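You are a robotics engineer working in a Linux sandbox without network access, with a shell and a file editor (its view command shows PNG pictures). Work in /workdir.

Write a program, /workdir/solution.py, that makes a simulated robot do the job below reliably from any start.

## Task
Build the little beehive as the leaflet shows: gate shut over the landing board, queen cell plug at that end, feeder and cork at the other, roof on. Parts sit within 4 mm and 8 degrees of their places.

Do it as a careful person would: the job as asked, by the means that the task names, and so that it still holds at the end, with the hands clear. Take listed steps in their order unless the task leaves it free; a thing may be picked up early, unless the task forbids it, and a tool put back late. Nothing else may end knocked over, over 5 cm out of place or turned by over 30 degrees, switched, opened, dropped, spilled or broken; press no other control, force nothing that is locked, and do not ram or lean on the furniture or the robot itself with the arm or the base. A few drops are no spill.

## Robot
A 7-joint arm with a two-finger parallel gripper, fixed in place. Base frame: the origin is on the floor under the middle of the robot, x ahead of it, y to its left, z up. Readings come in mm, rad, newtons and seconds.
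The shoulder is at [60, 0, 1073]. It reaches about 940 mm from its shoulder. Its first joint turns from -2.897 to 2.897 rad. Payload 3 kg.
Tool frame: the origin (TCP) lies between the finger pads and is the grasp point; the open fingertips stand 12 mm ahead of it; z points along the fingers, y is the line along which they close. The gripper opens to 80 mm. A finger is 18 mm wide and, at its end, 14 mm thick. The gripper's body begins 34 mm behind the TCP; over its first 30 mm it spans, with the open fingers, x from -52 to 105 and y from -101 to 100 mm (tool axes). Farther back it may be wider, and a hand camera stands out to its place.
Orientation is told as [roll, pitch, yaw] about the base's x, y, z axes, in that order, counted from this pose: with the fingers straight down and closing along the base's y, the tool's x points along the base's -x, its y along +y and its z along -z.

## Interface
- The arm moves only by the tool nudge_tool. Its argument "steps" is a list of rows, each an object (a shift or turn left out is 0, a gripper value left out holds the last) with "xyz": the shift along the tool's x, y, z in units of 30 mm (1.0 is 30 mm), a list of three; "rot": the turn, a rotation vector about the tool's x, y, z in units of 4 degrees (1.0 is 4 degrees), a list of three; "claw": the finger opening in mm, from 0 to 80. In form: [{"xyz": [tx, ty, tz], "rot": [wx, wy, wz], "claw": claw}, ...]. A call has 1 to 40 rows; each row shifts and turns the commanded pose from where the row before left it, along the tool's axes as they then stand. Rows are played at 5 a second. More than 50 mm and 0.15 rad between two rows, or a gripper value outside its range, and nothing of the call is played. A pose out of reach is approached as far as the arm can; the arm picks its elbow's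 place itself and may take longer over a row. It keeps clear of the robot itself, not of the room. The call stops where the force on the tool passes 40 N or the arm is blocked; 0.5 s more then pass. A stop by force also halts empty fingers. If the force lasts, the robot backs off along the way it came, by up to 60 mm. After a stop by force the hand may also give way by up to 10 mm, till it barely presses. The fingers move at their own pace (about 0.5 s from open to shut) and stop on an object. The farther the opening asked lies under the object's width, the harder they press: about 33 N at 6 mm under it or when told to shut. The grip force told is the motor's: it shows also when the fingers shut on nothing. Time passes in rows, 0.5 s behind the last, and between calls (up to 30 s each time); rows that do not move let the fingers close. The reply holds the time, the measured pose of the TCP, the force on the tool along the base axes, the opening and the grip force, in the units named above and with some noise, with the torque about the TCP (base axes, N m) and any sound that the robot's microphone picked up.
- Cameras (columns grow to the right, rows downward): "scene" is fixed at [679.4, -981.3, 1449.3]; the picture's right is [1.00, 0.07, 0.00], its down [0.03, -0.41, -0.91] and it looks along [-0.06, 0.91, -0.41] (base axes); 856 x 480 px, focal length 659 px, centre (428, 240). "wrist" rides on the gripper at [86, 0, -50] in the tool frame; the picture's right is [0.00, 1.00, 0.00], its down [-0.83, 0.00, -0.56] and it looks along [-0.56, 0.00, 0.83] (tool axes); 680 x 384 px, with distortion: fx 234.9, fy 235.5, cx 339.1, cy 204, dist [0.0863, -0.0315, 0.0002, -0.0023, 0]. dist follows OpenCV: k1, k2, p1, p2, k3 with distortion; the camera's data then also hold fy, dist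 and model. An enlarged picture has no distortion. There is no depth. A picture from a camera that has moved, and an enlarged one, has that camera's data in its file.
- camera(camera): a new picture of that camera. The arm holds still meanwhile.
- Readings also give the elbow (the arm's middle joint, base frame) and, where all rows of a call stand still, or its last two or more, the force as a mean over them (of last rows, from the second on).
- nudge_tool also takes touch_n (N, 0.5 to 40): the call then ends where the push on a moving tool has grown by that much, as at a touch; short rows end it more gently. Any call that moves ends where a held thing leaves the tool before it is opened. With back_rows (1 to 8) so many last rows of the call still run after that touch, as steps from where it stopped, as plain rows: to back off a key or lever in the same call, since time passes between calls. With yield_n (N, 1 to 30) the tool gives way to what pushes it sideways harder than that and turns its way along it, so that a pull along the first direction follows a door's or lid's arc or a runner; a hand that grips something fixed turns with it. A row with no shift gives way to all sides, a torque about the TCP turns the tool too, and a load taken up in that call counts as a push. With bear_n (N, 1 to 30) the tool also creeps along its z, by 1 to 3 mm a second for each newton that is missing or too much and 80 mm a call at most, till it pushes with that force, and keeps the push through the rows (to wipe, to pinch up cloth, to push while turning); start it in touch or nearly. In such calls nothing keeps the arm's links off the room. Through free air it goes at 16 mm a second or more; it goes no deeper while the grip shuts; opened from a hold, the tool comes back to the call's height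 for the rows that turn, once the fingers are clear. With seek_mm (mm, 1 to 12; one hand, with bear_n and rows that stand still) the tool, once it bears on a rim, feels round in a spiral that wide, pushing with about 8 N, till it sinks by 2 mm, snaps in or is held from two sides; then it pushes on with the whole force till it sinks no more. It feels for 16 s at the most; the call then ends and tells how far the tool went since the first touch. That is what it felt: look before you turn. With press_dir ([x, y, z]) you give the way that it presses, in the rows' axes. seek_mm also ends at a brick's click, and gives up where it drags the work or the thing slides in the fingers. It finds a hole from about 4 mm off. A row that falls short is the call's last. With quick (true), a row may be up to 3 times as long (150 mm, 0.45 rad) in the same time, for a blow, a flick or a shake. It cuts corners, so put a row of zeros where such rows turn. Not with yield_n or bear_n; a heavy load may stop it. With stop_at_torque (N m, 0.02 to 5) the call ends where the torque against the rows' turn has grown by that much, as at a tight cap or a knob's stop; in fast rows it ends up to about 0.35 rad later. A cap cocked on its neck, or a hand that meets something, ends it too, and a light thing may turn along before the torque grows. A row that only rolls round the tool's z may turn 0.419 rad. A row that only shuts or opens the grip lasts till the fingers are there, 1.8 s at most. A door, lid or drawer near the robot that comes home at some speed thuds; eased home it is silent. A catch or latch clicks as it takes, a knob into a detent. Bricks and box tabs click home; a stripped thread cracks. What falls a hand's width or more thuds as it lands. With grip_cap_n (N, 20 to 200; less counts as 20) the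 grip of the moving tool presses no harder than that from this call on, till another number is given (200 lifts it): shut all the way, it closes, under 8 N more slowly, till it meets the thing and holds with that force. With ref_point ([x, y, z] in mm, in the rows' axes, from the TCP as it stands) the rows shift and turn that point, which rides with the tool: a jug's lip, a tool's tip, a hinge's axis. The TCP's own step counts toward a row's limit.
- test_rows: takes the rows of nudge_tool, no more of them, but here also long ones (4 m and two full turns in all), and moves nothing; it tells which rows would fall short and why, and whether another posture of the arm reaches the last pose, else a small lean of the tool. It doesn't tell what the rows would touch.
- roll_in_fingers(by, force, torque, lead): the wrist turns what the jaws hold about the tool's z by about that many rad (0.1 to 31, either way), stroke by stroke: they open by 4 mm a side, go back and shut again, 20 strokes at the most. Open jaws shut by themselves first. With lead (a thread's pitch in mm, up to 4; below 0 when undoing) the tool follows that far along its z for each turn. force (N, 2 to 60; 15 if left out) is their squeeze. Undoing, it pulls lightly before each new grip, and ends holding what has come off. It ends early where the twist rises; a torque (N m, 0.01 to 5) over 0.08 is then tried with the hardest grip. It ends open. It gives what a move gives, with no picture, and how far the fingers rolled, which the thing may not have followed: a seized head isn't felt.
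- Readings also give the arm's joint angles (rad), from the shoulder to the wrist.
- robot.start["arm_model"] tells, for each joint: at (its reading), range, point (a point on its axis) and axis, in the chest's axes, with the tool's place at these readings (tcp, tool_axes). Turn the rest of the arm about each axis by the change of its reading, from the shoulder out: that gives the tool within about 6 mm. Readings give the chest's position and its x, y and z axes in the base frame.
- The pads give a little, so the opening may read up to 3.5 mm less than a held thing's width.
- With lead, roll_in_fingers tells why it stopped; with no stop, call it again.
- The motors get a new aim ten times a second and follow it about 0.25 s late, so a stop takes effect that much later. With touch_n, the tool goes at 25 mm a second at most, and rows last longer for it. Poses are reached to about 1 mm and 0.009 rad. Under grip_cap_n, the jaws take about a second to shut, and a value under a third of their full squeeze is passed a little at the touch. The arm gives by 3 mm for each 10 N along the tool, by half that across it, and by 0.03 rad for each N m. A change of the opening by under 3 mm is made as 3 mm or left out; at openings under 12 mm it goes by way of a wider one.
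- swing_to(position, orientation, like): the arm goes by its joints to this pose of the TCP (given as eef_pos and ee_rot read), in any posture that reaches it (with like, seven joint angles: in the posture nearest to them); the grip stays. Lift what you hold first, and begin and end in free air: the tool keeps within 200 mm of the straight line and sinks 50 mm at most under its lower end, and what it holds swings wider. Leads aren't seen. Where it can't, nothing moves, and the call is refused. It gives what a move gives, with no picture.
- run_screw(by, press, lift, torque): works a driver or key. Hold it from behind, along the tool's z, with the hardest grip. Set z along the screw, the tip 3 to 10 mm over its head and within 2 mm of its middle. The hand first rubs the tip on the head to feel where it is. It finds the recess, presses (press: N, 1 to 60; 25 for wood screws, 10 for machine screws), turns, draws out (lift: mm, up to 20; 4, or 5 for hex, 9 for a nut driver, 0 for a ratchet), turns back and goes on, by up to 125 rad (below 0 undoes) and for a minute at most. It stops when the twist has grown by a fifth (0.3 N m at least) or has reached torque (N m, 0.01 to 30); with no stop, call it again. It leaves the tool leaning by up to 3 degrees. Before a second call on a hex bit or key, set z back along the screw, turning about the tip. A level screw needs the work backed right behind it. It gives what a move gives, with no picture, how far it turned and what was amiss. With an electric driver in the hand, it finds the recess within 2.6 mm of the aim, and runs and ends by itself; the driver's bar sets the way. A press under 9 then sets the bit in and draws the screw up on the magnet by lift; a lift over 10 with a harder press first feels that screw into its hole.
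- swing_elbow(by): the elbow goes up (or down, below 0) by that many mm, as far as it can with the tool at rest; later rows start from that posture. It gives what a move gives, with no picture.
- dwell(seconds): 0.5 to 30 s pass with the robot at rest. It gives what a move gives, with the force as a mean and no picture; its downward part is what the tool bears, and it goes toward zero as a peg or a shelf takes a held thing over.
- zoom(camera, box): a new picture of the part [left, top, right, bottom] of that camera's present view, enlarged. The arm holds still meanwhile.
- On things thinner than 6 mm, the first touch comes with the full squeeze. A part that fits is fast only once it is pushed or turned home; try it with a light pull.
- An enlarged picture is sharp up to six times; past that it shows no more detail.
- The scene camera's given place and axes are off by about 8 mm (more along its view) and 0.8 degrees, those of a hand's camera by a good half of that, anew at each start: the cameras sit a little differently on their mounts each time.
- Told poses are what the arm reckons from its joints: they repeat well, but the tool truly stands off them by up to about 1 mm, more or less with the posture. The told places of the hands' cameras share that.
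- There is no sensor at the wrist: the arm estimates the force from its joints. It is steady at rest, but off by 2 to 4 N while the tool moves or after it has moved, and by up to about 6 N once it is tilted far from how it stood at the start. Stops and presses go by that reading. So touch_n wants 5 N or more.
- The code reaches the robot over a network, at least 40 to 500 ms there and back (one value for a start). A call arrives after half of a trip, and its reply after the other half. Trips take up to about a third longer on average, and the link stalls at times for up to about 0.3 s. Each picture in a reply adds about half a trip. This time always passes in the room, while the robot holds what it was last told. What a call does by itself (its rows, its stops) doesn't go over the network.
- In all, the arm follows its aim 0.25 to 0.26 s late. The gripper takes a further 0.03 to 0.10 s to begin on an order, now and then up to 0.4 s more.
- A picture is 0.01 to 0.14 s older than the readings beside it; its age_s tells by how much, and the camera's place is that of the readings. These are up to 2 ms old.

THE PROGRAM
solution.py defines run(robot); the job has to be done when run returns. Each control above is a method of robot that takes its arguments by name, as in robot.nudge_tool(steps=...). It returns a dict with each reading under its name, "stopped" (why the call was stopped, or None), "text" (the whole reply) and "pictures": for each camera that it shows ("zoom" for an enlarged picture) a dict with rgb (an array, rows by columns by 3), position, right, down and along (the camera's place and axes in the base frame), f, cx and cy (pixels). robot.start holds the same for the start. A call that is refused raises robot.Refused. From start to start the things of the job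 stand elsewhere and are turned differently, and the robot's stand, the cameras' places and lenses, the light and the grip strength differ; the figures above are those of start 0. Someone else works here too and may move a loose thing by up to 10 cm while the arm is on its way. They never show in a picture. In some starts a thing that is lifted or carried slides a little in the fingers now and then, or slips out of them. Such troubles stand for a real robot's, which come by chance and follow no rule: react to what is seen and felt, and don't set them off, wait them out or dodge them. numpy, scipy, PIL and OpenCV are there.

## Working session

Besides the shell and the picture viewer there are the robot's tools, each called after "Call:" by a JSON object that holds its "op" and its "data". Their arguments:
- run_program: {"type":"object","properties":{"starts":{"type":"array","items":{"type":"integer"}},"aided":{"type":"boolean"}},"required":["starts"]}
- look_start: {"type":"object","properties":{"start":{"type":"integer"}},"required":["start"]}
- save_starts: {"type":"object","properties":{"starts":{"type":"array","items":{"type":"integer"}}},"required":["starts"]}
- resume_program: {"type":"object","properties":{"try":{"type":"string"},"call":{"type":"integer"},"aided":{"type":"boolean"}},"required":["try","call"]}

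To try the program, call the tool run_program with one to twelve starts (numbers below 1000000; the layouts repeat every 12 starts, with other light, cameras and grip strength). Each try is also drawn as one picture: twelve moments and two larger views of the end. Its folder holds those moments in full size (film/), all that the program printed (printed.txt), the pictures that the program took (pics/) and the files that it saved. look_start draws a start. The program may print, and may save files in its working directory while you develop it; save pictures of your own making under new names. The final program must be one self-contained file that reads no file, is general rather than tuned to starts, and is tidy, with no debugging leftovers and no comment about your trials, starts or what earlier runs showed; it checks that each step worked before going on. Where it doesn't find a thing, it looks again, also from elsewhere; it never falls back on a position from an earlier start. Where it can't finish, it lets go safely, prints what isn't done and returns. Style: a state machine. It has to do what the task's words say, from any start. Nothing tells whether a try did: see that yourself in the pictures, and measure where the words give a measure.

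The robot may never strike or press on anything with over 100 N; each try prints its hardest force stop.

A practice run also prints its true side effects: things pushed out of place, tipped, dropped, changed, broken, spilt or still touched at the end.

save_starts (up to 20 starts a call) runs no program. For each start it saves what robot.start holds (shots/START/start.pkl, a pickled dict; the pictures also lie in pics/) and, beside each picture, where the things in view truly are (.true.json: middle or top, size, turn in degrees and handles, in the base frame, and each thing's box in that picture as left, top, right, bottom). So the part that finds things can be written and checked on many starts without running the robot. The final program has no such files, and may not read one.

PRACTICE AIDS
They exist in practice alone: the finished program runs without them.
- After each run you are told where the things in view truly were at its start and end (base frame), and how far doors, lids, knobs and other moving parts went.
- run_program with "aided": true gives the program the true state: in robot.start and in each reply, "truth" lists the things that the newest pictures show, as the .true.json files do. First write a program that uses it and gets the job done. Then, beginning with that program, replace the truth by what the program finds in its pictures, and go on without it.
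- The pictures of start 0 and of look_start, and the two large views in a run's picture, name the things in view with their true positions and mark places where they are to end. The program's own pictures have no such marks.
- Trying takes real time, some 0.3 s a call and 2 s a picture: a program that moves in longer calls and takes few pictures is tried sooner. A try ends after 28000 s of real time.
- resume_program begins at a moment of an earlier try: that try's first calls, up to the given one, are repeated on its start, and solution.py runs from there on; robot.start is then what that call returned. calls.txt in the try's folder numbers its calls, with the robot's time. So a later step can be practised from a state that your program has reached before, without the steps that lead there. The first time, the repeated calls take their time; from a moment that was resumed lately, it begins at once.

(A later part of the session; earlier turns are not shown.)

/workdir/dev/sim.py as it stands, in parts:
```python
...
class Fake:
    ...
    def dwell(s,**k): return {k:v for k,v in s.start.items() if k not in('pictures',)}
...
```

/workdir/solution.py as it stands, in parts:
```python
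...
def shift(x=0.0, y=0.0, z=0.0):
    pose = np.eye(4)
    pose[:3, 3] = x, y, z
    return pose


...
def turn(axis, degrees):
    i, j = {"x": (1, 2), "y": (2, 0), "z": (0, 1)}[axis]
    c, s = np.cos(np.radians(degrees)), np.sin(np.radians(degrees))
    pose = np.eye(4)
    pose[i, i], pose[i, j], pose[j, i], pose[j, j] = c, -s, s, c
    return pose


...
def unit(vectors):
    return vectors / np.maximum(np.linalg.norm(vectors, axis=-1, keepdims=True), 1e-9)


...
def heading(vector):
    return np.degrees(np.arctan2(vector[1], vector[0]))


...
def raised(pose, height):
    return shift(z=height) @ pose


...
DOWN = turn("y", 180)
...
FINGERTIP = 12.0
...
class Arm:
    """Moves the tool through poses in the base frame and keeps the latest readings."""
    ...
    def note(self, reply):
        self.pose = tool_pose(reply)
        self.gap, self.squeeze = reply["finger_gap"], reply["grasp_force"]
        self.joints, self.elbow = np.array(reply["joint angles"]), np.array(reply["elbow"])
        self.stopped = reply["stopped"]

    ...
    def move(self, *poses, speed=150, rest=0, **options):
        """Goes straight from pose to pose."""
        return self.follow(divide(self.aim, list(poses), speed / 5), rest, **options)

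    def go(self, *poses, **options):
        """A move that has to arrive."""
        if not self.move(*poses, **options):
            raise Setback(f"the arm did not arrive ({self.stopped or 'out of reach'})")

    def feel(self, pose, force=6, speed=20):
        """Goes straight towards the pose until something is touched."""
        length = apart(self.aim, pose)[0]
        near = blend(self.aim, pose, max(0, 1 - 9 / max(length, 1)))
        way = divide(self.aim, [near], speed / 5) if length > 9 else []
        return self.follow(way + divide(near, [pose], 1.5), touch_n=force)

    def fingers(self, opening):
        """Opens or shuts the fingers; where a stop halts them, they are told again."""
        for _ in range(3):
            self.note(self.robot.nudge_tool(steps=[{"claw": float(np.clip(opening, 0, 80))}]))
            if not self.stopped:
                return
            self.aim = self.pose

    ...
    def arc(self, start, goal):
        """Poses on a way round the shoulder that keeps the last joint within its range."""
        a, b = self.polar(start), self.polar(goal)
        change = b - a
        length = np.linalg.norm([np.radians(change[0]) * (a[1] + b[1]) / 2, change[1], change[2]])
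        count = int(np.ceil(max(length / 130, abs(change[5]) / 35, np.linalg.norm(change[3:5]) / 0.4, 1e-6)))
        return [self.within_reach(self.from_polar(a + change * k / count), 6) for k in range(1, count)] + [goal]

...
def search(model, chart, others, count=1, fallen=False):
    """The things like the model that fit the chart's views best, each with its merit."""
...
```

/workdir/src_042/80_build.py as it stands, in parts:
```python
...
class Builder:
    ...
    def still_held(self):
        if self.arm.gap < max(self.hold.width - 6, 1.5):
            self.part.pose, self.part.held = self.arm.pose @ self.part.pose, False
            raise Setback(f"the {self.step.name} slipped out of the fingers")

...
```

View /tmp/m.png

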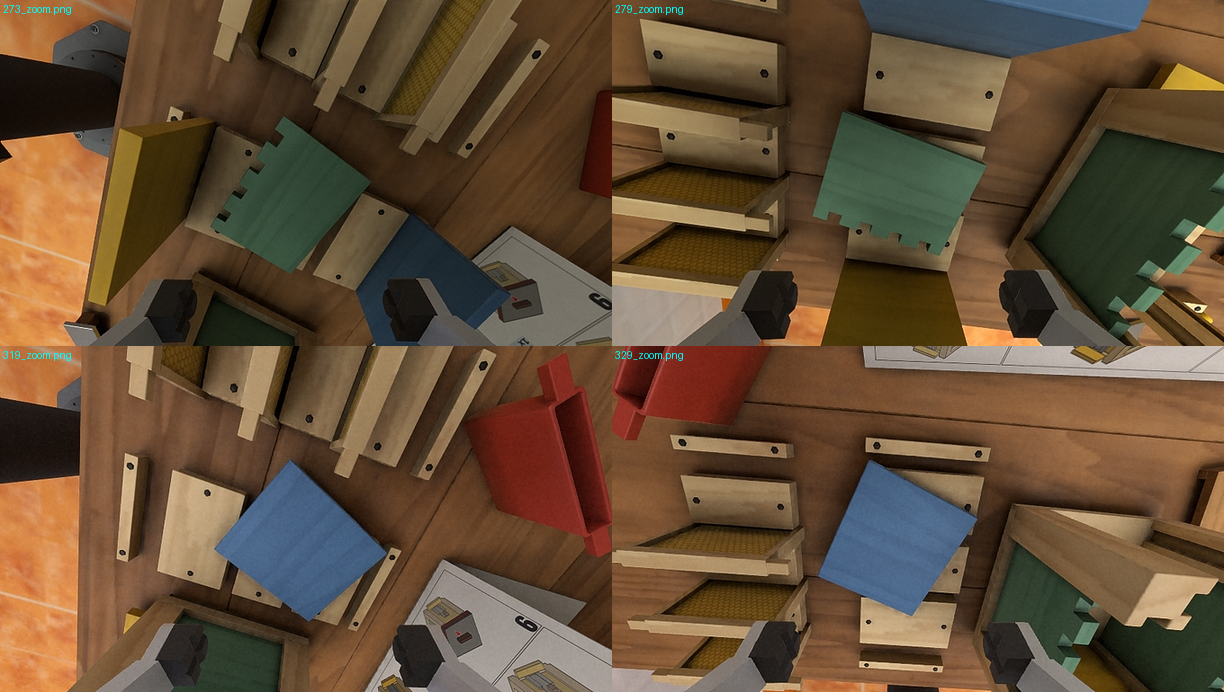

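```bash
cd /workdir; cat src/20_parts.py src/30_arm.py
```

```text
# ---------------------------------------------------------------- the kit

SIGNS = (1, -1)
RACKS = {"wall rack": {"blue": (0,), "side": (69.8, 139.9)}, "frame rack": {"frame": (-65, 0, 65)}}
WALLS, PEGS = ("side", "blue", "entrance"), ("plug", "cork")
RACKED, SMALL = (*WALLS, "frame"), ("stand", *PEGS)
FLOOR_TOP, POST_TOP, BLOCK_TOP = 24.0, 152.0, 30.0


def hive_shape():
    solids = [box(162, 178.2, (14, FLOOR_TOP)), box(100, (-119, -89.3), (16, FLOOR_TOP), "yellow")]
    post = [((57.3, 81), (65.3, 89.1)), ((72.3, 81), (59.3, 65.3)),
            ((51.3, 59.75), (59.3, 67.8)), ((51.3, 57.3), (80.3, 89.1))]
    for a, b, (x, y) in itertools.product(SIGNS, SIGNS, post):
        solids.append(box(np.multiply(x, a), np.multiply(y, b), (FLOOR_TOP, POST_TOP)))
    return Shape(solids, "pine")


def side_shape():
    ends = [-64.45] + [y + side for y in (-45, -15, 15, 45) for side in (-5.9, 5.9)] + [64.45]
    teeth = [box(ends[k:k + 2], 10.8, (90, 99.8)) for k in range(0, 10, 2)]
    return Shape([box(128.9, 10.8, (0, 90))] + teeth, "green")


def entrance_shape():
    solids = [box(112.9, 10.8, (14, 127.9))]
    for a in SIGNS:
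        solids += [box((13 * a, 56.45 * a), 10.8, (0, 14)),
                   box((18.8 * a, 26 * a), (-11.9, -5.4), (0, 55.7), "metal"),
                   box((13 * a, 26 * a), (-14.6, -11.9), (0, 55.7), "metal")]
    return Shape(solids, "yellow", spacing=2)


def frame_shape():
    bars = [box((49 * a, 55 * a), 14, (0, 75)) for a in SIGNS]
    return Shape(bars + [box(110, 13.9, (75, 83.8)), box(142, 9.8, (76, 83.8)),
                         box(98, 14, (0, 6)), box(98, 3, (6, 75), "wax")], "pine")


def feeder_shape():
    solids = [box(95, 15, (0, 2))]
    for a in SIGNS:
        solids += [box(99.4, (7.5 * a, 9.7 * a), (0, 83.8)), box((47.5 * a, 49.7 * a), 15, (0, 83.8)),
                   box((49.7 * a, 70.9 * a), 9.8, (76, 83.8))]
    return Shape(solids, "red")


def cover_shape():
    lips = [box((72.6 * a, 80.6 * a), 57.1, (0, 8)) for a in SIGNS]
    return Shape(lips + [box(161.2, 57.1, (8, 15.8))], "oak", [disc(12, (8, 15.8))])


def roof_shape():
    solids = [box(181, 197, (24, 27.8), "metal"), box(167, 183, (21, 24)), box(69.6, 15.6, (27.8, 52), "teak")]
    for a in SIGNS:
        solids += [box((83.5 * a, 90.5 * a), 197, (0, 24)), box(167, (91.5 * a, 98.5 * a), (0, 24))]
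    return Shape(solids, "rust", spacing=3)


def stand_shape():
    screws = [disc(6.3, (0, 21.5), x=15 * a, y=9 * b) for a in SIGNS for b in SIGNS]
    return Shape([box(50, (3.3 * a, 15 * a), (0, 21.5)) for a in SIGNS], "pine", screws, spacing=2)


def block_shape():
    holes = [disc(12.5, (0, 29.8), x=30 * a) for a in SIGNS]
    screws = [disc(6.3, (0, 29.8), x=52 * a, y=10.8 * a) for a in SIGNS]
    return Shape([box(120, 36, (0, 29.8))], "pine", holes + screws)


def rack_shape(width, ends):
    return Shape([box(width, ends[k:k + 2], (0, 18)) for k in range(0, len(ends), 2)], "pine", spacing=4)


SHAPES = {
    "hive": hive_shape(),
    "side": side_shape(),
    "entrance": entrance_shape(),
    "blue": Shape([box(112.9, 10.8, (0, 127.9))], "blue"),
    "gate": Shape([box(35.9, 5, (0, 89.8)), box(15.8, (-17.6, -2.5), (68, 87.7), "teak")], "metal", spacing=1.5),
    "frame": frame_shape(),
    "feeder": feeder_shape(),
    "cover": cover_shape(),
    "plug": Shape(turned([(20, 0), (20, 12), (17.8, 14)]) + turned([(10, -10), (11, -8), (11, 0)])
                  + turned([(4, -28), (8, -23), (8.6, -10)], "cell"), "amber", spacing=1.5),
    "cork": Shape(turned([(20.2, 0), (21, 10), (18, 14)]) + turned([(9.2, -8), (11, -5.5), (11, 0)]), "cork",
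                  spacing=1.5),
    "roof": roof_shape(),
    "stand": stand_shape(),
    "block": block_shape(),
    "wall rack": rack_shape(109, (-18.4, -6.5, 6.5, 63.3, 76.3, 133.2, 146.6, 214, 245, 256.4)),
    "frame rack": rack_shape(99, (-152, -140.4, -118.8, -73, -56.9, -8.1, 8.1, 56.9, 73.3, 84.7)),
    "leaflet": Shape([box(420, 2, (0, 306))], "metal", spacing=5),
    "easel": Shape([box(470, (-2, 22), (0, 330))], "metal", spacing=6),
}


def laid(kind, axis="x", degrees=0, spin=0):
    """The pose of a thing that is spun and tipped over like this and rests on the plane z = 0."""
    pose = turn(axis, degrees) @ turn("z", spin)
    return raised(pose, -apply(pose, SHAPES[kind].points)[:, 2].min())


# How things stand on the table, and how else they may come to rest, the more usual ways first.
STANCES = {kind: np.eye(4) for kind in SHAPES}
STANCES.update(gate=laid("gate", "x", 77.5), plug=laid("plug", "x", 90), cork=laid("cork", "x", 90),
               leaflet=laid("leaflet", "x", -30))
RESTS = {kind: [stance] for kind, stance in STANCES.items()}
RESTS["gate"] += [laid("gate", "x", 100), laid("gate", "x", -90), np.eye(4),
                  *(laid("gate", "x", 90, 57 * a) for a in SIGNS)]
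RESTS["plug"] += [laid("plug", "x", angle) for angle in (76.3, 180)]
RESTS["cork"] += [laid("cork", "x", angle) for angle in (0, 55, 180)]
GATE_OFF_KNOB = shift(0, -17.6, 68) @ turn("x", -12.5) @ shift(0, 17.6, -68)
GATE_IN_SLOT = shift(y=-4.9) @ turn("x", -28.5)
USUAL_RESTS = {"gate": 4, "wall rack": 0, "frame rack": 0}
ON_END = {"side": 90, "entrance": 90, "blue": 90, "frame": 78.1, "feeder": 74.4}
LEANS = {"gate": 3, "plug": 0.3, "cork": 0.3, "leaflet": 1, "side": 0.5, "entrance": 0.5, "blue": 0.5, "frame": 0.5}


def finger_solids(gap, margin=0.0):
    steps = ((0, 14.4, -6, 12, 18), (8, 18, -10, -6, 19), (10, 20.2, -14, -10, 19), (11, 22.3, -18, -14, 20),
             (11, 25.5, -34, -18, 22))
    return [box(width + 2 * margin, np.multiply((gap / 2 + inner - margin, gap / 2 + outer + margin), a),
                (back - margin, front + margin))
            for a in SIGNS for inner, outer, back, front, width in steps]


@functools.lru_cache(None)
def hand_shape(gap):
    """The gripper in the tool frame, with its camera and the wrist behind it."""
    solids = [box(38, 202, (-64, -34)), box(58, 204, (-115, -64)), box((-53, -29), 26, (-81, -43)),
              box((70, 106), 26, (-84, -49)), box((28, 70), 12, (-100, -68)), disc(104, (-260, -115))]
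    return Shape(solids + finger_solids(gap), spacing=4)


@functools.lru_cache(None)
def blind_shape(gap):
    """What the gripper hides from its own camera."""
    return Shape([box(42, 204, (-64, -32))] + finger_solids(gap, 1.5), spacing=20)
# ---------------------------------------------------------------- the arm

DOWN = turn("y", 180)
UPPER_ARM, FOREARM, WRIST_OFFSET, HAND_LENGTH, LINK_RADIUS = 326.6, 392.8, 88.0, 207.0, 62.0
FOREARM_SKEW, STRUT_OFFSET, CLOSEST_WRIST = 0.212, 70.0, 290.0
FINGERTIP = 12.0
MAX_ROWS = 40


class Setback(Exception):
    """A step did not work out and has to be begun again."""


def tool_pose(reply):
    return shift(*reply["eef_pos"]) @ twist(
        np.r_[0, 0, 0, Rotation.from_euler("xyz", reply["ee_rot"]).as_rotvec()]) @ DOWN


def rows_through(start, poses):
    rows = []
    for a, b in zip([start] + poses, poses):
        step = untwist(inv(a) @ b)
        rows.append({"xyz": (step[:3] / 30).tolist(), "rot": (np.degrees(step[3:]) / 4).tolist()})
    return rows


def divide(start, poses, step, angle=7.5):
    """The way through the poses in steps no longer than given."""
    way = []
    for a, b in zip([start] + poses, poses):
        distance, rotation = apart(a, b)
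        count = int(np.ceil(max(distance / step, rotation / angle) - 1e-6))
        way += [blend(a, b, (k + 1) / count) for k in range(count)]
    return way or poses[-1:]


class Arm:
    """Moves the tool through poses in the base frame and keeps the latest readings."""

    def __init__(self, robot):
        self.robot = robot
        self.shoulder = np.add(robot.start["chest position"], robot.start["arm_model"]["point"][0])
        self.note(robot.start)
        self.aim = self.pose

    def note(self, reply):
        self.pose = tool_pose(reply)
        self.gap, self.squeeze = reply["finger_gap"], reply["grasp_force"]
        self.joints, self.elbow = np.array(reply["joint angles"]), np.array(reply["elbow"])
        self.stopped = reply["stopped"]

    def follow(self, way, rest=0, **options):
        """Plays one row for each pose; tells whether the tool got to the last."""
        way = way + way[-1:] * rest
        for first in range(0, len(way), MAX_ROWS):
            part = way[first:first + MAX_ROWS]
            start = self.aim
            reply = self.robot.nudge_tool(steps=rows_through(start, part), **options)
            self.note(reply)
            distance, rotation = apart(self.pose, part[-1])
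            short = "out of reach" in reply["text"] and (distance > 3 or rotation > 1.5)
            self.aim = self.pose if self.stopped or short else part[-1]
            if self.stopped and "row's line" in self.stopped:
                self.aim = min(divide(start, part, 0.25, 1),
                               key=lambda pose: np.linalg.norm(pose[:3, 3] - self.pose[:3, 3]))
            if self.stopped or short or distance > 15 or rotation > 5:
                log("  off", self.polar(part[-1]), six(inv(part[-1]) @ self.pose), np.round(self.leeway(part[-1])), self.joints)
                return False
        return True

    def move(self, *poses, speed=150, rest=0, **options):
        """Goes straight from pose to pose."""
        return self.follow(divide(self.aim, list(poses), speed / 5), rest, **options)

    def go(self, *poses, **options):
        """A move that has to arrive."""
        if not self.move(*poses, **options):
            raise Setback(f"the arm did not arrive ({self.stopped or 'out of reach'})")

    def feel(self, pose, force=6, speed=20):
        """Goes straight towards the pose until something is touched."""
        length = apart(self.aim, pose)[0]
        near = blend(self.aim, pose, max(0, 1 - 9 / max(length, 1)))
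        way = divide(self.aim, [near], speed / 5) if length > 9 else []
        return self.follow(way + divide(near, [pose], 1.5), touch_n=force)

    def fingers(self, opening):
        """Opens or shuts the fingers; where a stop halts them, they are told again."""
        for _ in range(3):
            self.note(self.robot.nudge_tool(steps=[{"claw": float(np.clip(opening, 0, 80))}]))
            if not self.stopped:
                return
            self.aim = self.pose

    def raise_elbow(self):
        """Brings the elbow back up if it has drifted to the side."""
        if np.linalg.norm(self.elbow - self.shoulder - self.posture(self.pose)[1]) > 35:
            log("  elbow", self.joints, (self.elbow - self.shoulder - self.posture(self.pose)[1]).round())
            self.note(self.robot.swing_elbow(by=300))
            log("  elbow", self.joints, (self.elbow - self.shoulder - self.posture(self.pose)[1]).round())

    def untwine(self):
        """Takes the arm, by its joints, out of a twisted posture; the tool must be high over everything."""
        bearing, _, height, *_ = self.polar(self.pose)
        pose = self.from_polar([bearing, 560, height, 0, 0, 45])
        orientation = Rotation.from_matrix((pose @ DOWN)[:3, :3]).as_euler("xyz")
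        self.note(self.robot.swing_to(position=pose[:3, 3].tolist(), orientation=orientation.tolist(),
                                      like=[np.radians(bearing), 0.1, 0, 2, 0, 1.1, -0.8]))
        self.aim = self.pose

    def posture(self, pose):
        """The wrist and the elbow, seen from the shoulder, and the axes of the forearm and of the wrist's hinge."""
        axis = pose[:3, 2]
        flange = pose[:3, 3] - HAND_LENGTH * axis - self.shoulder
        hinge = unit(cross(UP, flange))
        for _ in range(3):
            wrist = flange - WRIST_OFFSET * unit(cross(axis, hinge))
            length, left = np.linalg.norm(wrist), unit(cross(UP, wrist))
            slope = np.arccos(min(1, (FOREARM ** 2 + length ** 2 - UPPER_ARM ** 2) / (2 * FOREARM * length)))
            link, forearm = ((np.cos(angle) * wrist + np.sin(angle) * cross(left, wrist)) / length
                             for angle in (slope, slope + FOREARM_SKEW))
            hinge = cross(forearm, axis)
            hinge = unit(hinge + (0.1 + max(0, -hinge @ left)) * left)
        return wrist, wrist - FOREARM * link, forearm, hinge

    def leeway(self, pose):
        """How far the arm is, in mm or degrees, from being stretched, from being cramped and from its roll's stops."""
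        wrist, _, forearm, hinge = self.posture(pose)
        axis, left, length = pose[:3, 2], unit(cross(UP, wrist)), np.linalg.norm(wrist)
        bend = np.degrees(np.arctan2(cross(forearm, axis) @ left, forearm @ axis))
        sideways = np.degrees(abs(np.arcsin(axis @ left)))
        cramp = min(length - CLOSEST_WRIST, bend + 18, 12 + 1.5 * max(bend, 0) - sideways)
        roll = self.polar(pose)[5]
        roll += (np.degrees(np.arctan2(pose[:3, 0] @ -hinge, pose[:3, 1] @ hinge)) - roll + 180) % 360 - 180
        return UPPER_ARM + FOREARM - length, cramp, 164 - abs(roll - 45)

    def links(self, pose):
        """Points along the middle of the forearm and of the strut on its left side."""
        wrist, elbow, forearm, hinge = self.posture(pose)
        strut = wrist + STRUT_OFFSET * hinge
        return self.shoulder + np.vstack([np.linspace(wrist, elbow, 10), np.linspace(strut, strut - 150 * forearm, 5)])

    def polar(self, pose):
        """Bearing, radius, height, the lean in the frame of that bearing, and the roll about the tool."""
        offset = pose[:3, 3] - self.shoulder
        bearing = heading(offset)
        local = turn("z", -bearing) @ pose
        axis = cross(-UP, local[:3, 2])
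        lean = unit(axis) * np.radians(angle_between(-UP, local[:3, 2]))
        roll = heading((inv(twist(np.r_[0, 0, 0, lean])) @ local @ DOWN)[:3, 0])
        return np.array([bearing, np.hypot(*offset[:2]), pose[2, 3], lean[0], lean[1], (roll + 135) % 360 - 135])

    def from_polar(self, values):
        bearing, radius, height, lean_x, lean_y, roll = values
        return (shift(*self.shoulder[:2]) @ turn("z", bearing) @ shift(radius, 0, height)
                @ twist([0, 0, 0, lean_x, lean_y, 0]) @ turn("z", roll) @ DOWN)

    def within_reach(self, pose, spare=12):
        """The pose, moved towards the robot or away from it as far as it has to be."""
        values = self.polar(pose)
        while self.leeway(self.from_polar(values))[1] < 0 and values[1] < 700:
            values[1] += 10
        while self.leeway(self.from_polar(values))[0] < spare and values[1] > 300:
            values[1] -= 5
        return self.from_polar(values)

    def arc(self, start, goal):
        """Poses on a way round the shoulder that keeps the last joint within its range."""
        a, b = self.polar(start), self.polar(goal)
        change = b - a
        length = np.linalg.norm([np.radians(change[0]) * (a[1] + b[1]) / 2, change[1], change[2]])
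        count = int(np.ceil(max(length / 130, abs(change[5]) / 35, np.linalg.norm(change[3:5]) / 0.4, 1e-6)))
        return [self.within_reach(self.from_polar(a + change * k / count), 6) for k in range(1, count)] + [goal]

    def can_follow(self, poses):
        """Asks the robot whether it would reach the poses, one after the other."""
        try:
            reply = self.robot.test_rows(steps=rows_through(self.aim, poses[:MAX_ROWS]))
        except self.robot.Refused:
            return False
        return "would fall short" not in reply
```

```bash
cd /workdir; python3 - <<'E'
import json,glob
print(open(glob.glob('/workdir/shots/1/pics/*scene.true.json')[0]).read()[:900] if glob.glob('/workdir/shots/1/pics/*scene.true.json') else glob.glob('/workdir/shots/1/*')+glob.glob('/workdir/shots/1/pics/*'))
E
cat mk; cat dev/inject.py; sed -n 1,175p src/60_scene.py
```

```text
{"time_s": 0.0, "things": [{"name": "hive floor", "centre": [546.0, 502.0, 816.0], "size": [162.0, 208.0, 152.0], "yaw": 133.0, "tilt": 0, "foot_top_z": [740.0, 892.0], "box": [369, 199, 475, 292]}, {"name": "notched side wall", "centre": [315.0, 513.0, 790.0], "size": [129.0, 11.0, 100.0], "yaw": -45.0, "tilt": 0, "foot_top_z": [740.0, 840.0], "box": [324, 215, 347, 270]}, {"name": "notched side wall", "centre": [364.0, 562.0, 790.0], "size": [129.0, 11.0, 100.0], "yaw": -45.0, "tilt": 0, "foot_top_z": [740.0, 840.0], "box": [351, 212, 371, 265]}, {"name": "blue end wall", "centre": [414.0, 612.0, 804.0], "size": [113.0, 11.0, 128.0], "yaw": -45.0, "tilt": 0, "foot_top_z": [740.0, 868.0], "box": [378, 198, 400, 248]}, {"name": "entrance wall", "centre": [251.0, 449.0, 804.0], "size": [113.0, 20.0, 128.0], "yaw": -45.0, "tilt": 0, "foot_top_z": [740.0, 868.0], "box": [290, 209, 311, 275]
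#!/bin/sh
# ./mk "dict(steps=4,setbacks=1,ck='/workdir/runs/x/ck33.pkl')"
cd /workdir; (cat src/*.py dev/devtail.py; echo "DEV=${1:-dict()}") > solution.py; python3 -m py_compile solution.py && wc -l solution.py
# dev: open the fingers once in mid-carry for some steps, then let the normal recovery run
_carry,_giveup=Builder.carry,Builder.give_up
def carry(self):
    if self.step.name not in DROPS: return _carry(self)
    DROPS.remove(self.step.name)
    sc,arm,part=self.scene,self.arm,self.part;robot=arm.robot
    goal=arm.within_reach(sc.lifted(self.tool_for(self.berth.stops[0]),CRUISE-6),4)
    way=divide(arm.aim,sc.way_to(goal,arm.aim),34)
    k=min(len(way)-1,int(RNG.integers(*DEV.get('rows',(0,7)))))
    rows=rows_through(arm.aim,way[:k+1]);rows[k]['claw']=min(80,self.hold.width+10)
    arm.note(robot.nudge_tool(steps=rows));arm.aim=arm.pose
    log('INJECT',self.step.name,k,'of',len(way),'low %.0f'%sc.lowest(arm.aim))
    arm.move(arm.within_reach(sc.lifted(raised(arm.aim,60),CRUISE),4));arm.fingers(0)
    part.pose=inv(arm.pose)@way[k]@part.pose
    raise Setback('injected')
def give_up(self):
    log('GIVEUP',self.step and self.step.name)
    if not self.step or self.scene.load or self.step.kind in('side','blue','entrance'): return _giveup(self)
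    STEPS[:]=[s for s in STEPS if s is not self.step and s.on!=self.step.name and s.kind!='roof']
    return self.choose
Builder.carry,Builder.give_up=carry,give_up
_run=run
def run(robot):
    global DROPS,RNG
    RNG=np.random.default_rng(int(robot.start['pictures']['wrist']['rgb'].sum()))
    DROPS={str(RNG.choice(n.split('|'))) for n in DEV['drops']};log(DROPS)
    _run(robot)

# ---------------------------------------------------------------- the scene

SHOULDER_OVER_FOOT = 333.0
CRUISE = POST_TOP + 24
CERTAIN, FOUND, STILL_THERE = 0.78, 0.6, 0.35
ALL_SIDES = (-85, 0, 85, 170)
FENCE = 165.0
NEAR_RING = [(bearing, 450, 400, 0.26) for bearing in (-36, -12, 12, 32)]
OUTLOOKS = [(bearing, 500, 380, -0.2) for bearing in (-14, 14)]
FAR_RING = [(bearing, 640, 320, 0.17) for bearing in (38, 19, 0, -20, -40)]
INVENTORY = ({"roof": 1, "side": 2, "blue": 1, "entrance": 1, "frame": 3, "feeder": 1},
             {"wall rack": 1, "frame rack": 1, "cover": 2, "block": 1},
             {"stand": 1, "gate": 1, "plug": 1, "cork": 1})


class Scene:
    """What is known of the table and the things on it, and the safe ways for the hand among them."""

    def __init__(self, robot):
        self.arm = Arm(robot)
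        self.camera = Camera(robot, self.arm)
        self.bodies, self.outposts, self.ground = [], [], None
        self.table = self.arm.shoulder[2] - SHOULDER_OVER_FOOT
        picture = robot.start["pictures"]["scene"]
        eye, along = np.array(picture["position"]), np.array(picture["along"])
        self.bearing = heading(eye + along * (self.table + 120 - eye[2]) / along[2] - self.arm.shoulder)

    def every(self, kind):
        return [body for body in self.bodies if body.kind == kind]

    def one(self, kind):
        return next(iter(self.every(kind)), None)

    @property
    def middle(self):
        return self.arm.from_polar([self.bearing, 660, self.table, 0, 0, 0])[:3, 3]

    @property
    def load(self):
        return next((body for body in self.bodies if body.held), None)

    def besides(self, *bodies):
        return [body for body in self.bodies if body not in bodies]

    def rested(self, body):
        """The body's pose, set right down on the table, or a peg's on its block, if it nearly rests there."""
        rise = self.table + BLOCK_TOP - body.pose[2, 3]
        if body.kind in PEGS and body.pose[2, 2] > 0.98 and abs(rise) < 5:
            return raised(levelled(body.pose), rise)
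        for rest in RESTS[body.kind]:
            upward = body.pose[:3, :3] @ rest[2, :3]
            rise = self.table + apply(rest, body.shape.middle)[2] - body.middle[2]
            if angle_between(upward, UP) < 6 and abs(rise) < 5:
                return raised(body.pivot @ twist([0, 0, 0, *np.cross(upward, UP)]) @ inv(body.pivot) @ body.pose, rise)
        return body.pose

    # -- room to move

    def room_for(self, shape, pose, ignore=(), limit=25.0):
        """How far a shape at this pose is from the things on the table."""
        for body in self.besides(self.load, *ignore):
            limit = separation(shape, pose, body.shape, body.pose, limit)
        return limit

    def room_for_forearm(self, tool, ignore=(), limit=25.0):
        """How far the forearm is from the table and the things on it."""
        links = self.arm.links(tool)
        limit = min(limit, links[:, 2].min() - LINK_RADIUS - self.table)
        for body in self.besides(self.load, *ignore):
            if np.linalg.norm(links - body.middle, axis=1).min() < body.shape.radius + LINK_RADIUS + limit:
                points = apply(body.pose, body.shape.cloud[::3])
                limit = min(limit, np.linalg.norm(points[:, None] - links, axis=2).min() - LINK_RADIUS)
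        return limit

    def carried(self, tool):
        """The shapes that move with the tool, each with its pose."""
        load = [(self.load.shape, tool @ self.load.pose)] if self.load else []
        return [(hand_shape(round(self.arm.gap)), tool)] + load

    def lowest(self, tool):
        return min(apply(pose, shape.points)[:, 2].min() for shape, pose in self.carried(tool)) - self.table

    def room_at(self, tool, limit=25.0):
        """The room round the arm with the hand as it is now, and round its load."""
        limit = self.room_for_forearm(tool, limit=min(limit, self.lowest(tool)))
        for shape, pose in self.carried(tool):
            limit = self.room_for(shape, pose, limit=limit)
        return limit

    def lifted(self, tool, height):
        """The pose above this one where nothing of hand and load hangs lower than the height."""
        return raised(tool, max(0, height - self.lowest(tool)))

    def cruising(self, tool, extra=0):
        """The pose above this one from which hand and load pass over the hive."""
        return self.arm.within_reach(self.lifted(tool, CRUISE + extra), 4)

    def inland(self, tool):
        """A low way from the pose that takes a small load away from the table's edge before it is lifted high."""
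        def worth(end):
            return min(self.depth_in_kit(apply(end @ self.load.pose, self.load.shape.middle)), 110)

        if self.load and self.load.kind in ("gate", *PEGS) and self.lowest(tool) < 80:
            ends = [(length, shift(*length * turn("z", yaw)[:3, 0] + 15 * UP) @ tool)
                    for length in (40, 70, 100, 140) for yaw in range(0, 360, 20)]
            for _, end in sorted(ends, key=lambda pair: pair[0] / 10 - worth(pair[1])):
                poses = [] if worth(end) < worth(tool) + 20 else divide(tool, [end, self.cruising(end)], 20, 12)
                if poses and all(self.room_at(pose, 13) > 12 and self.arm.leeway(pose)[0] > 4 for pose in poses):
                    return [tool, end]
        return [tool]

    def way_to(self, goal, start):
        """The poses of a free way: direct if that is clear, else over the top of things."""
        direct = self.arm.arc(start, goal)
        if goal[2, 2] < -0.93 or apart(start, goal)[0] < 100:
            if all(self.room_at(pose, 13) > 12 for pose in divide(start, direct, 25, 12)):
                return direct
        low = self.inland(start)
        for extra, inward in itertools.product((0, 50, 120), (0, 70, 150)):
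            first, last = (self.cruising(pose, extra) for pose in (low[-1], goal))
            between = [self.arm.within_reach(self.arm.from_polar(self.arm.polar(pose) - (0, inward, 0, 0, 0, 0)), 4)
                       for pose in (first, last)]
            way = [first, between[0], *(self.cruising(pose, extra) for pose in self.arm.arc(*between)), last]
            if all(self.room_at(pose, 13) > 12 for pose in divide(first, way, 30, 15)):
                return low[1:] + way + [goal]
        raise Setback("there is no free way for the hand")

    def travel(self, goal):
        """Takes the hand to the pose; a leaning hand comes down only once the elbow is up."""
        way = self.way_to(goal, self.arm.aim)
        for leg in (way[:-1], way[-1:]) if goal[2, 2] > -0.93 and len(way) > 1 else (way,):
            self.arm.go(*leg, speed=170 if self.load else 230, rest=1)
            self.arm.raise_elbow()

    # -- looking

    def fenced(self, tool):
        """Whether the hand keeps near the kit, and so off the room's walls."""
        outline = cv2.convexHull(np.float32([self.arm.shoulder[:2], *self.outposts]))
        return not self.outposts or all(cv2.pointPolygonTest(outline, (x, y), True) > -FENCE
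                                        for x, y, _ in apply(tool, hand_shape(80).points[::25]))

    def viewpoint(self, point, roll, distance, lean=16):
        """A free pose from which the camera has the point in the middle of its view, or None."""
        for share, extra in itertools.product((1, 0.5, 0), range(0, 300, 30)):
            facing = turn("z", heading(point - self.arm.shoulder) + share * roll) @ turn("y", lean) @ DOWN
            eye = point - (distance + extra) * (facing @ self.camera.seat)[:3, 2]
            pose = self.arm.within_reach(shift(*eye) @ facing @ shift(*-self.camera.seat[:3, 3]), 20)
            if self.room_at(pose) > 20 and self.fenced(pose):
                return pose
        return None

    def exposure(self, body, tool):
        """The share of the body's edges that the camera would see from this pose."""
        eye = (tool @ self.camera.seat)[:3, 3]
        points = apply(body.pose, body.shape.points[body.shape.facing(apply(inv(body.pose), eye))])
        for other in self.besides(self.load):
            back = inv(other.pose)
            points = points[~other.shape.hides(apply(back, points), apply(back, eye))]
        return len(points) / len(body.shape.points)

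    def best_sides(self, body, distance, lean):
        """The two rolls of the hand, well apart, from which the body shows best."""
        present, worth = self.arm.polar(self.arm.aim)[5], {}
        for roll in range(-100, 190, 20):
            pose = self.viewpoint(body.middle, roll, distance, lean)
            if pose is not None and abs(self.arm.polar(pose)[5] - roll) < 15:
                worth[roll] = self.exposure(body, pose) * distance / np.linalg.norm(pose[:3, 3] - body.middle)
        best = max([*worth.values(), 0.01])
        pairs = [(a, b) for a in worth for b in worth if 60 <= abs(a - b) <= 100]
        return max(pairs, key=lambda pair: (worth[pair[0]] + worth[pair[1]]) / best - abs(pair[0] - present) / 600,
                   default=(-40, 40))

    def shoot(self, *bodies, margin=15):
```

```bash
cd /workdir; cat > dev/x_corner.py <<'E'
def run(robot):
    arm=Arm(robot)
    def cover():
        T=[t for t in robot.camera(camera='scene')['truth'] if t['name']=='cover board']
        t=min(T,key=lambda t:t['centre'][1]); yaw=(t['yaw']+90)%180-90
        return shift(t['centre'][0],t['centre'][1],740)@turn('z',yaw)
    high=raised(arm.aim,0)
    for alpha,cap in ((45,200),(45,20),(52,200),(58,200),(64,200)):
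        P=cover(); w=34
        a,b=w*np.cos(np.radians(alpha)),w*np.sin(np.radians(alpha))
        A=np.array([80.6,28.55-b]);B=np.array([80.6-a,28.55]);y=unit(np.r_[B-A,0]);out=np.array([y[1],-y[0],0])
        mid=np.r_[(A+B)/2,0]+9*out
        tool=P@shift(mid[0],mid[1],FINGERTIP+3)@turn('z',heading(out))@DOWN
        arm.fingers(50)
        arm.go(*arm.arc(arm.aim,raised(tool,200)));arm.go(raised(tool,30));arm.feel(tool,8)
        robot.nudge_tool(steps=[{'claw':0}],grip_cap_n=cap);arm.note(robot.dwell(seconds=0.5));g0=arm.gap
        arm.note(robot.dwell(seconds=2));g1=arm.gap
        arm.move(raised(tool,30),speed=30,rest=2);g2=arm.gap
        T=[t for t in robot.camera(camera='scene')['truth'] if t['name']=='cover board']
        t=min(T,key=lambda t:t['centre'][1])
        arm.note(robot.dwell(seconds=3))
        print(alpha,cap,'gaps',g0,g1,g2,arm.gap,'squeeze',arm.squeeze,t['centre'],t['yaw'],t['tilt'])
        arm.move(tool,speed=30);arm.fingers(50);arm.go(raised(tool,100))
E
(cat src/*.py dev/devtail.py; echo "DEV={}"; cat dev/x_corner.py) > solution.py
```

```text
(no output)
```

Call:
{"op": "run_program", "data": {"starts": [1,13,25], "aided": true}}

```text
start 1: the program ran to its end; ended at 118 s after 70 calls; force stops 0; side effects: none; picture: runs/044_start1/film.png
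truly, at the start (base frame, mm): hive floor middle [546.0, 502.0, 816.0], turned 133.0 degrees; notched side wall middle [315.0, 513.0, 790.0], turned -45.0 degrees; notched side wall middle [364.0, 562.0, 790.0], turned -45.0 degrees; blue end wall middle [414.0, 612.0, 804.0], turned -45.0 degrees; entrance wall middle [251.0, 449.0, 804.0], turned -45.0 degrees; wax frame middle [141.0, 587.0, 782.0], turned -45.0 degrees; wax frame middle [187.0, 633.0, 782.0], turned -45.0 degrees; wax frame middle [233.0, 679.0, 782.0], turned -45.0 degrees; red feeder middle [361.0, 796.0, 782.0], turned 46.0 degrees; entrance gate middle [422.0, 303.0, 745.0], turned 102.0 degrees; cover board middle [604.0, 321.0, 748.0], turned 12.0 degrees; cover board middle [713.0, 121.0, 748.0], turned -25.0 degrees; queen cell plug middle [504.0, 255.0, 750.0], turned -117.0 degrees; cork stopper middle [626.0, 74.0, 773.0], turned -45.0 degrees; hive roof middle [890.0, 319.0, 766.0], turned -120.0 degrees
truly, at the end (base frame, mm): hive floor middle [546.0, 502.0, 816.0], turned 133.0 degrees; notched side wall middle [315.0, 513.0, 790.0], turned -45.0 degrees; notched side wall middle [364.0, 562.0, 790.0], turned -45.0 degrees; blue end wall middle [414.0, 612.0, 804.0], turned -45.0 degrees; entrance wall middle [251.0, 449.0, 804.0], turned -45.0 degrees; wax frame middle [141.0, 587.0, 782.0], turned -45.0 degrees; wax frame middle [187.0, 633.0, 782.0], turned -45.0 degrees; wax frame middle [233.0, 679.0, 782.0], turned -45.0 degrees; red feeder middle [361.0, 796.0, 782.0], turned 46.0 degrees; entrance gate middle [422.0, 303.0, 745.0], turned 102.0 degrees; cover board middle [604.0, 321.0, 748.0], turned 12.0 degrees; cover board middle [653.0, 145.0, 748.0], turned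 -64.0 degrees; queen cell plug middle [504.0, 255.0, 750.0], turned -117.0 degrees; cork stopper middle [626.0, 74.0, 773.0], turned -45.0 degrees; hive roof middle [890.0, 319.0, 766.0], turned -120.0 degrees
45 200 gaps 0.0 0.0 0.0 0.0 squeeze 30.4 [697.0, 119.0, 748.0] -29.0 0
45 20 gaps 0.0 0.0 0.0 0.0 squeeze 32.9 [675.0, 117.0, 748.0] -34.0 0
52 200 gaps 0.0 0.0 0.0 0.0 squeeze 32.7 [660.0, 118.0, 748.0] -40.0 0
58 200 gaps 0.0 0.0 0.0 0.0 squeeze 32.6 [647.0, 120.0, 748.0] -46.0 0
64 200 gaps 0.0 0.0 0.0 0.0 squeeze 31.0 [655.0, 143.0, 761.0] -64.0 27

start 13: the program ran to its end; ended at 114 s after 70 calls; force stops 0; side effects: none; picture: runs/044_start13/film.png
truly, at the start (base frame, mm): hive floor middle [546.0, 502.0, 816.0], turned 133.0 degrees; notched side wall middle [315.0, 513.0, 790.0], turned -45.0 degrees; notched side wall middle [364.0, 562.0, 790.0], turned -45.0 degrees; blue end wall middle [414.0, 612.0, 804.0], turned -45.0 degrees; entrance wall middle [251.0, 449.0, 804.0], turned -45.0 degrees; wax frame middle [141.0, 587.0, 782.0], turned -45.0 degrees; wax frame middle [187.0, 633.0, 782.0], turned -45.0 degrees; wax frame middle [233.0, 679.0, 782.0], turned -45.0 degrees; red feeder middle [361.0, 796.0, 782.0], turned 46.0 degrees; entrance gate middle [422.0, 303.0, 745.0], turned 102.0 degrees; cover board middle [604.0, 321.0, 748.0], turned 12.0 degrees; cover board middle [713.0, 121.0, 748.0], turned -25.0 degrees; queen cell plug middle [504.0, 255.0, 750.0], turned -117.0 degrees; cork stopper middle [626.0, 74.0, 773.0], turned -45.0 degrees; hive roof middle [890.0, 319.0, 766.0], turned -120.0 degrees
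truly, at the end (base frame, mm): hive floor middle [546.0, 502.0, 816.0], turned 133.0 degrees; entrance wall middle [251.0, 449.0, 804.0], turned -45.0 degrees; wax frame middle [141.0, 587.0, 782.0], turned -45.0 degrees; wax frame middle [187.0, 633.0, 782.0], turned -45.0 degrees; wax frame middle [233.0, 679.0, 782.0], turned -45.0 degrees; entrance gate middle [422.0, 303.0, 745.0], turned 102.0 degrees; cover board middle [604.0, 321.0, 748.0], turned 12.0 degrees; cover board middle [627.0, 147.0, 748.0], turned -42.0 degrees; queen cell plug middle [504.0, 255.0, 750.0], turned -117.0 degrees; cork stopper middle [626.0, 74.0, 773.0], turned -45.0 degrees; hive roof middle [890.0, 319.0, 766.0], turned -120.0 degrees
45 200 gaps 0.0 0.0 0.0 0.0 squeeze 18.8 [693.0, 121.0, 748.0] -28.0 0
45 20 gaps 0.5 0.5 0.5 0.5 squeeze 0.0 [678.0, 122.0, 748.0] -31.0 0
52 200 gaps 0.0 0.0 0.0 0.0 squeeze 21.5 [652.0, 126.0, 748.0] -39.0 0
58 200 gaps 0.0 0.0 0.0 0.0 squeeze 21.9 [638.0, 129.0, 748.0] -44.0 0
64 200 gaps 1.1 1.1 0.0 0.0 squeeze 14.3 [631.0, 140.0, 748.0] -43.0 0

start 25: the program ran to its end; ended at 124 s after 70 calls; force stops 0; side effects: none; picture: runs/044_start25/film.png
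truly, at the start (base frame, mm): hive floor middle [546.0, 502.0, 816.0], turned 133.0 degrees; notched side wall middle [315.0, 513.0, 790.0], turned -45.0 degrees; notched side wall middle [364.0, 562.0, 790.0], turned -45.0 degrees; blue end wall middle [414.0, 612.0, 804.0], turned -45.0 degrees; entrance wall middle [251.0, 449.0, 804.0], turned -45.0 degrees; wax frame middle [141.0, 587.0, 782.0], turned -45.0 degrees; wax frame middle [187.0, 633.0, 782.0], turned -45.0 degrees; wax frame middle [233.0, 679.0, 782.0], turned -45.0 degrees; red feeder middle [361.0, 796.0, 782.0], turned 46.0 degrees; entrance gate middle [422.0, 303.0, 745.0], turned 102.0 degrees; cover board middle [604.0, 321.0, 748.0], turned 12.0 degrees; cover board middle [713.0, 121.0, 748.0], turned -25.0 degrees; queen cell plug middle [504.0, 255.0, 750.0], turned -117.0 degrees; cork stopper middle [626.0, 74.0, 773.0], turned -45.0 degrees; hive roof middle [890.0, 319.0, 766.0], turned -120.0 degrees
truly, at the end (base frame, mm): hive floor middle [546.0, 502.0, 816.0], turned 133.0 degrees; notched side wall middle [315.0, 513.0, 790.0], turned -45.0 degrees; notched side wall middle [364.0, 562.0, 790.0], turned -45.0 degrees; entrance wall middle [251.0, 449.0, 804.0], turned -45.0 degrees; wax frame middle [141.0, 587.0, 782.0], turned -45.0 degrees; wax frame middle [187.0, 633.0, 782.0], turned -45.0 degrees; wax frame middle [233.0, 679.0, 782.0], turned -45.0 degrees; entrance gate middle [422.0, 303.0, 745.0], turned 102.0 degrees; cover board middle [604.0, 321.0, 748.0], turned 12.0 degrees; cover board middle [636.0, 142.0, 748.0], turned -52.0 degrees; queen cell plug middle [504.0, 255.0, 750.0], turned -117.0 degrees; cork stopper middle [626.0, 74.0, 773.0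], turned -45.0 degrees; hive roof middle [890.0, 319.0, 766.0], turned -120.0 degrees
45 200 gaps 0.0 0.0 0.0 0.0 squeeze 21.1 [693.0, 120.0, 748.0] -28.0 0
45 20 gaps 0.0 0.0 0.0 0.0 squeeze 23.4 [677.0, 120.0, 748.0] -31.0 0
52 200 gaps 0.0 0.0 0.0 0.0 squeeze 23.3 [662.0, 122.0, 748.0] -36.0 0
58 200 gaps 0.0 0.0 0.0 0.0 squeeze 23.5 [644.0, 125.0, 748.0] -44.0 0
64 200 gaps 0.0 0.0 0.0 0.0 squeeze 23.7 [636.0, 141.0, 748.0] -52.0 0
```

```bash
cd /workdir; cp final_043.py solution.py; python3 - <<'E'
import glob,re,collections
C=collections.defaultdict(lambda:[0,[]]);n=0;fails=[]
for r in '023 024 029 031 032 034 037 040 041 042 043'.split():
    for d in sorted(glob.glob('/workdir/runs/%s_*'%r)):
        t=open(d+'/printed.txt').read() if glob.glob(d+'/printed.txt') else ''
        if glob.glob(d+'/log.txt'): t2=open(d+'/log.txt').read()
        else: t2=t
        n+=1
        nd=re.search(r'Not done: ([^,\n]*)',t)
        s=re.findall(r'the ([a-z ]+?) slipped out',t2)
        for p in set(s):
            k=p.split()[-1] if 'wall' not in p else p.replace('first ','').replace('second ','')
            C[k][0]+=1
            if nd and nd.group(1)==p: C[k][1].append(d[-12:].replace('start',''))
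        if nd and nd.group(1) not in s: fails.append((d[-12:].replace('start',''),nd.group(1)))
print(n)
for k,v in C.items(): print(k,v)
print(fails)
E
```

```text
132
side wall [14, ['043_194']]
frame [11, ['/024_80']]
plug [7, ['/023_63']]
gate [7, ['/024_72', '/029_96', '037_151', '041_175']]
cover [5, []]
roof [3, []]
entrance wall [2, ['031_114']]
feeder [6, ['041_171']]
blue wall [1, ['043_197']]
[('/023_60', 'cork'), ('/023_61', 'gate'), ('/023_62', 'queen cell plug'), ('/023_64', 'cork'), ('/023_65', 'gate'), ('/023_66', 'cork'), ('/023_67', 'cork'), ('/023_68', 'first frame'), ('/023_69', 'cork'), ('/023_70', 'first side wall'), ('/023_71', 'cork'), ('029_101', 'second side wall'), ('029_102', 'queen cell plug'), ('031_113', 'roof - there is no grip on the roof'), ('032_128', 'second side wall'), ('037_149', 'roof'), ('037_152', 'roof'), ('040_161', 'gate'), ('041_170', 'first cover')]
```

```bash
cd /workdir; for f in runs/0{23,24,29,31,32,40,41,42}_*/log.txt; do awk -v f=$f '/wall slipped out/{s=1; print f, $0} s&&/refound|GIVE/{print "     ",$0; s=0}' $f; done | cut -c1-150 | sed 's/runs\///; s/\/log.txt//; s/slipped out of the fingers//' | paste - - | sed 's/  */ /g'; grep -B6 "side wall slipped" runs/042_start180/log.txt | cut -c1-210
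```

```text
023_start60 [42 344s] SETBACK the first side wall 	 [50 353s] refound [381.59 445.31 790.42] [ 0. -0. 1.]
024_start74 [114 476s] SETBACK the second side wall 	 [125 493s] refound [363.95 561.76 789.86] [ 0. -0. 1.]
024_start75 [45 306s] SETBACK the first side wall 	 [56 322s] refound [419.61 409.55 789.98] [-0. -0. 1.]
029_start96 [57 349s] SETBACK the first side wall 	 [77 405s] refound side [384. 443. 790.] up [ 0. -0. 1.]
029_start96 [86 419s] SETBACK the first side wall 	 [106 477s] refound side [384. 444. 789.] up [0. 0. 1.]
029_start96 [141 540s] SETBACK the second side wall 	 [163 598s] refound side [428. 498. 790.] up [-0. 0. 1.]
031_start108 [88 382s] SETBACK the second side wall 	 [113 431s] refound side [433. 493. 789.] up [0. 0.01 1. ]
031_start114 [188 533s] SETBACK the entrance wall 	 [212 587s] refound entrance [359. 522. 766.] up [ 0. 0.98 -0.19]
032_start125 [92 411s] SETBACK the second side wall 	 [113 460s] refound side [438. 420. 814.] up [0. 0. 1.]
040_start159 [101 457s] SETBACK the entrance wall 	 [121 510s] refound entrance [358. 346. 803.] up [0. 0. 1.]
041_start171 [51 319s] SETBACK the first side wall 	 [71 369s] refound side [422. 405. 789.] up [-0. 0. 1.]
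041_start171 [79 382s] SETBACK the first side wall 	 [99 436s] refound side [422. 406. 789.] up [-0. -0. 1.]
042_start180 [58 348s] SETBACK the first side wall 	 [78 420s] refound side [383. 444. 790.] up [ 0. -0. 1.]
042_start184 [48 316s] SETBACK the first side wall 	 [68 365s] refound side [387. 439. 789.] up [-0. 0. 1.]
[57 346s]   in hand 0.86 [-0.78  0.41  0.5   0.58 -0.08 -0.03]
[57 346s] STATE carry first side wall
[58 348s]   stop: stopped in row 5: the held thing left the tool; the commanded pose is now the measured one [0.8 1.4 1.2]
[58 348s]   off [  39.54  572.43 1010.38    0.     -0.      8.94] [ 19.07 139.31   6.69  -0.12  -0.22 -86.8 ] [214.  72. 128.] [ 0.64  0.08  0.3   2.15 -0.03  0.91 -1.41]
[58 348s] SETBACK  the arm did not arrive (stopped in row 5: the held thing left the tool; the commanded pose is now the measured one)
[58 348s] STATE recover first side wall
[58 348s] SETBACK  the first side wall slipped out of the fingers
```

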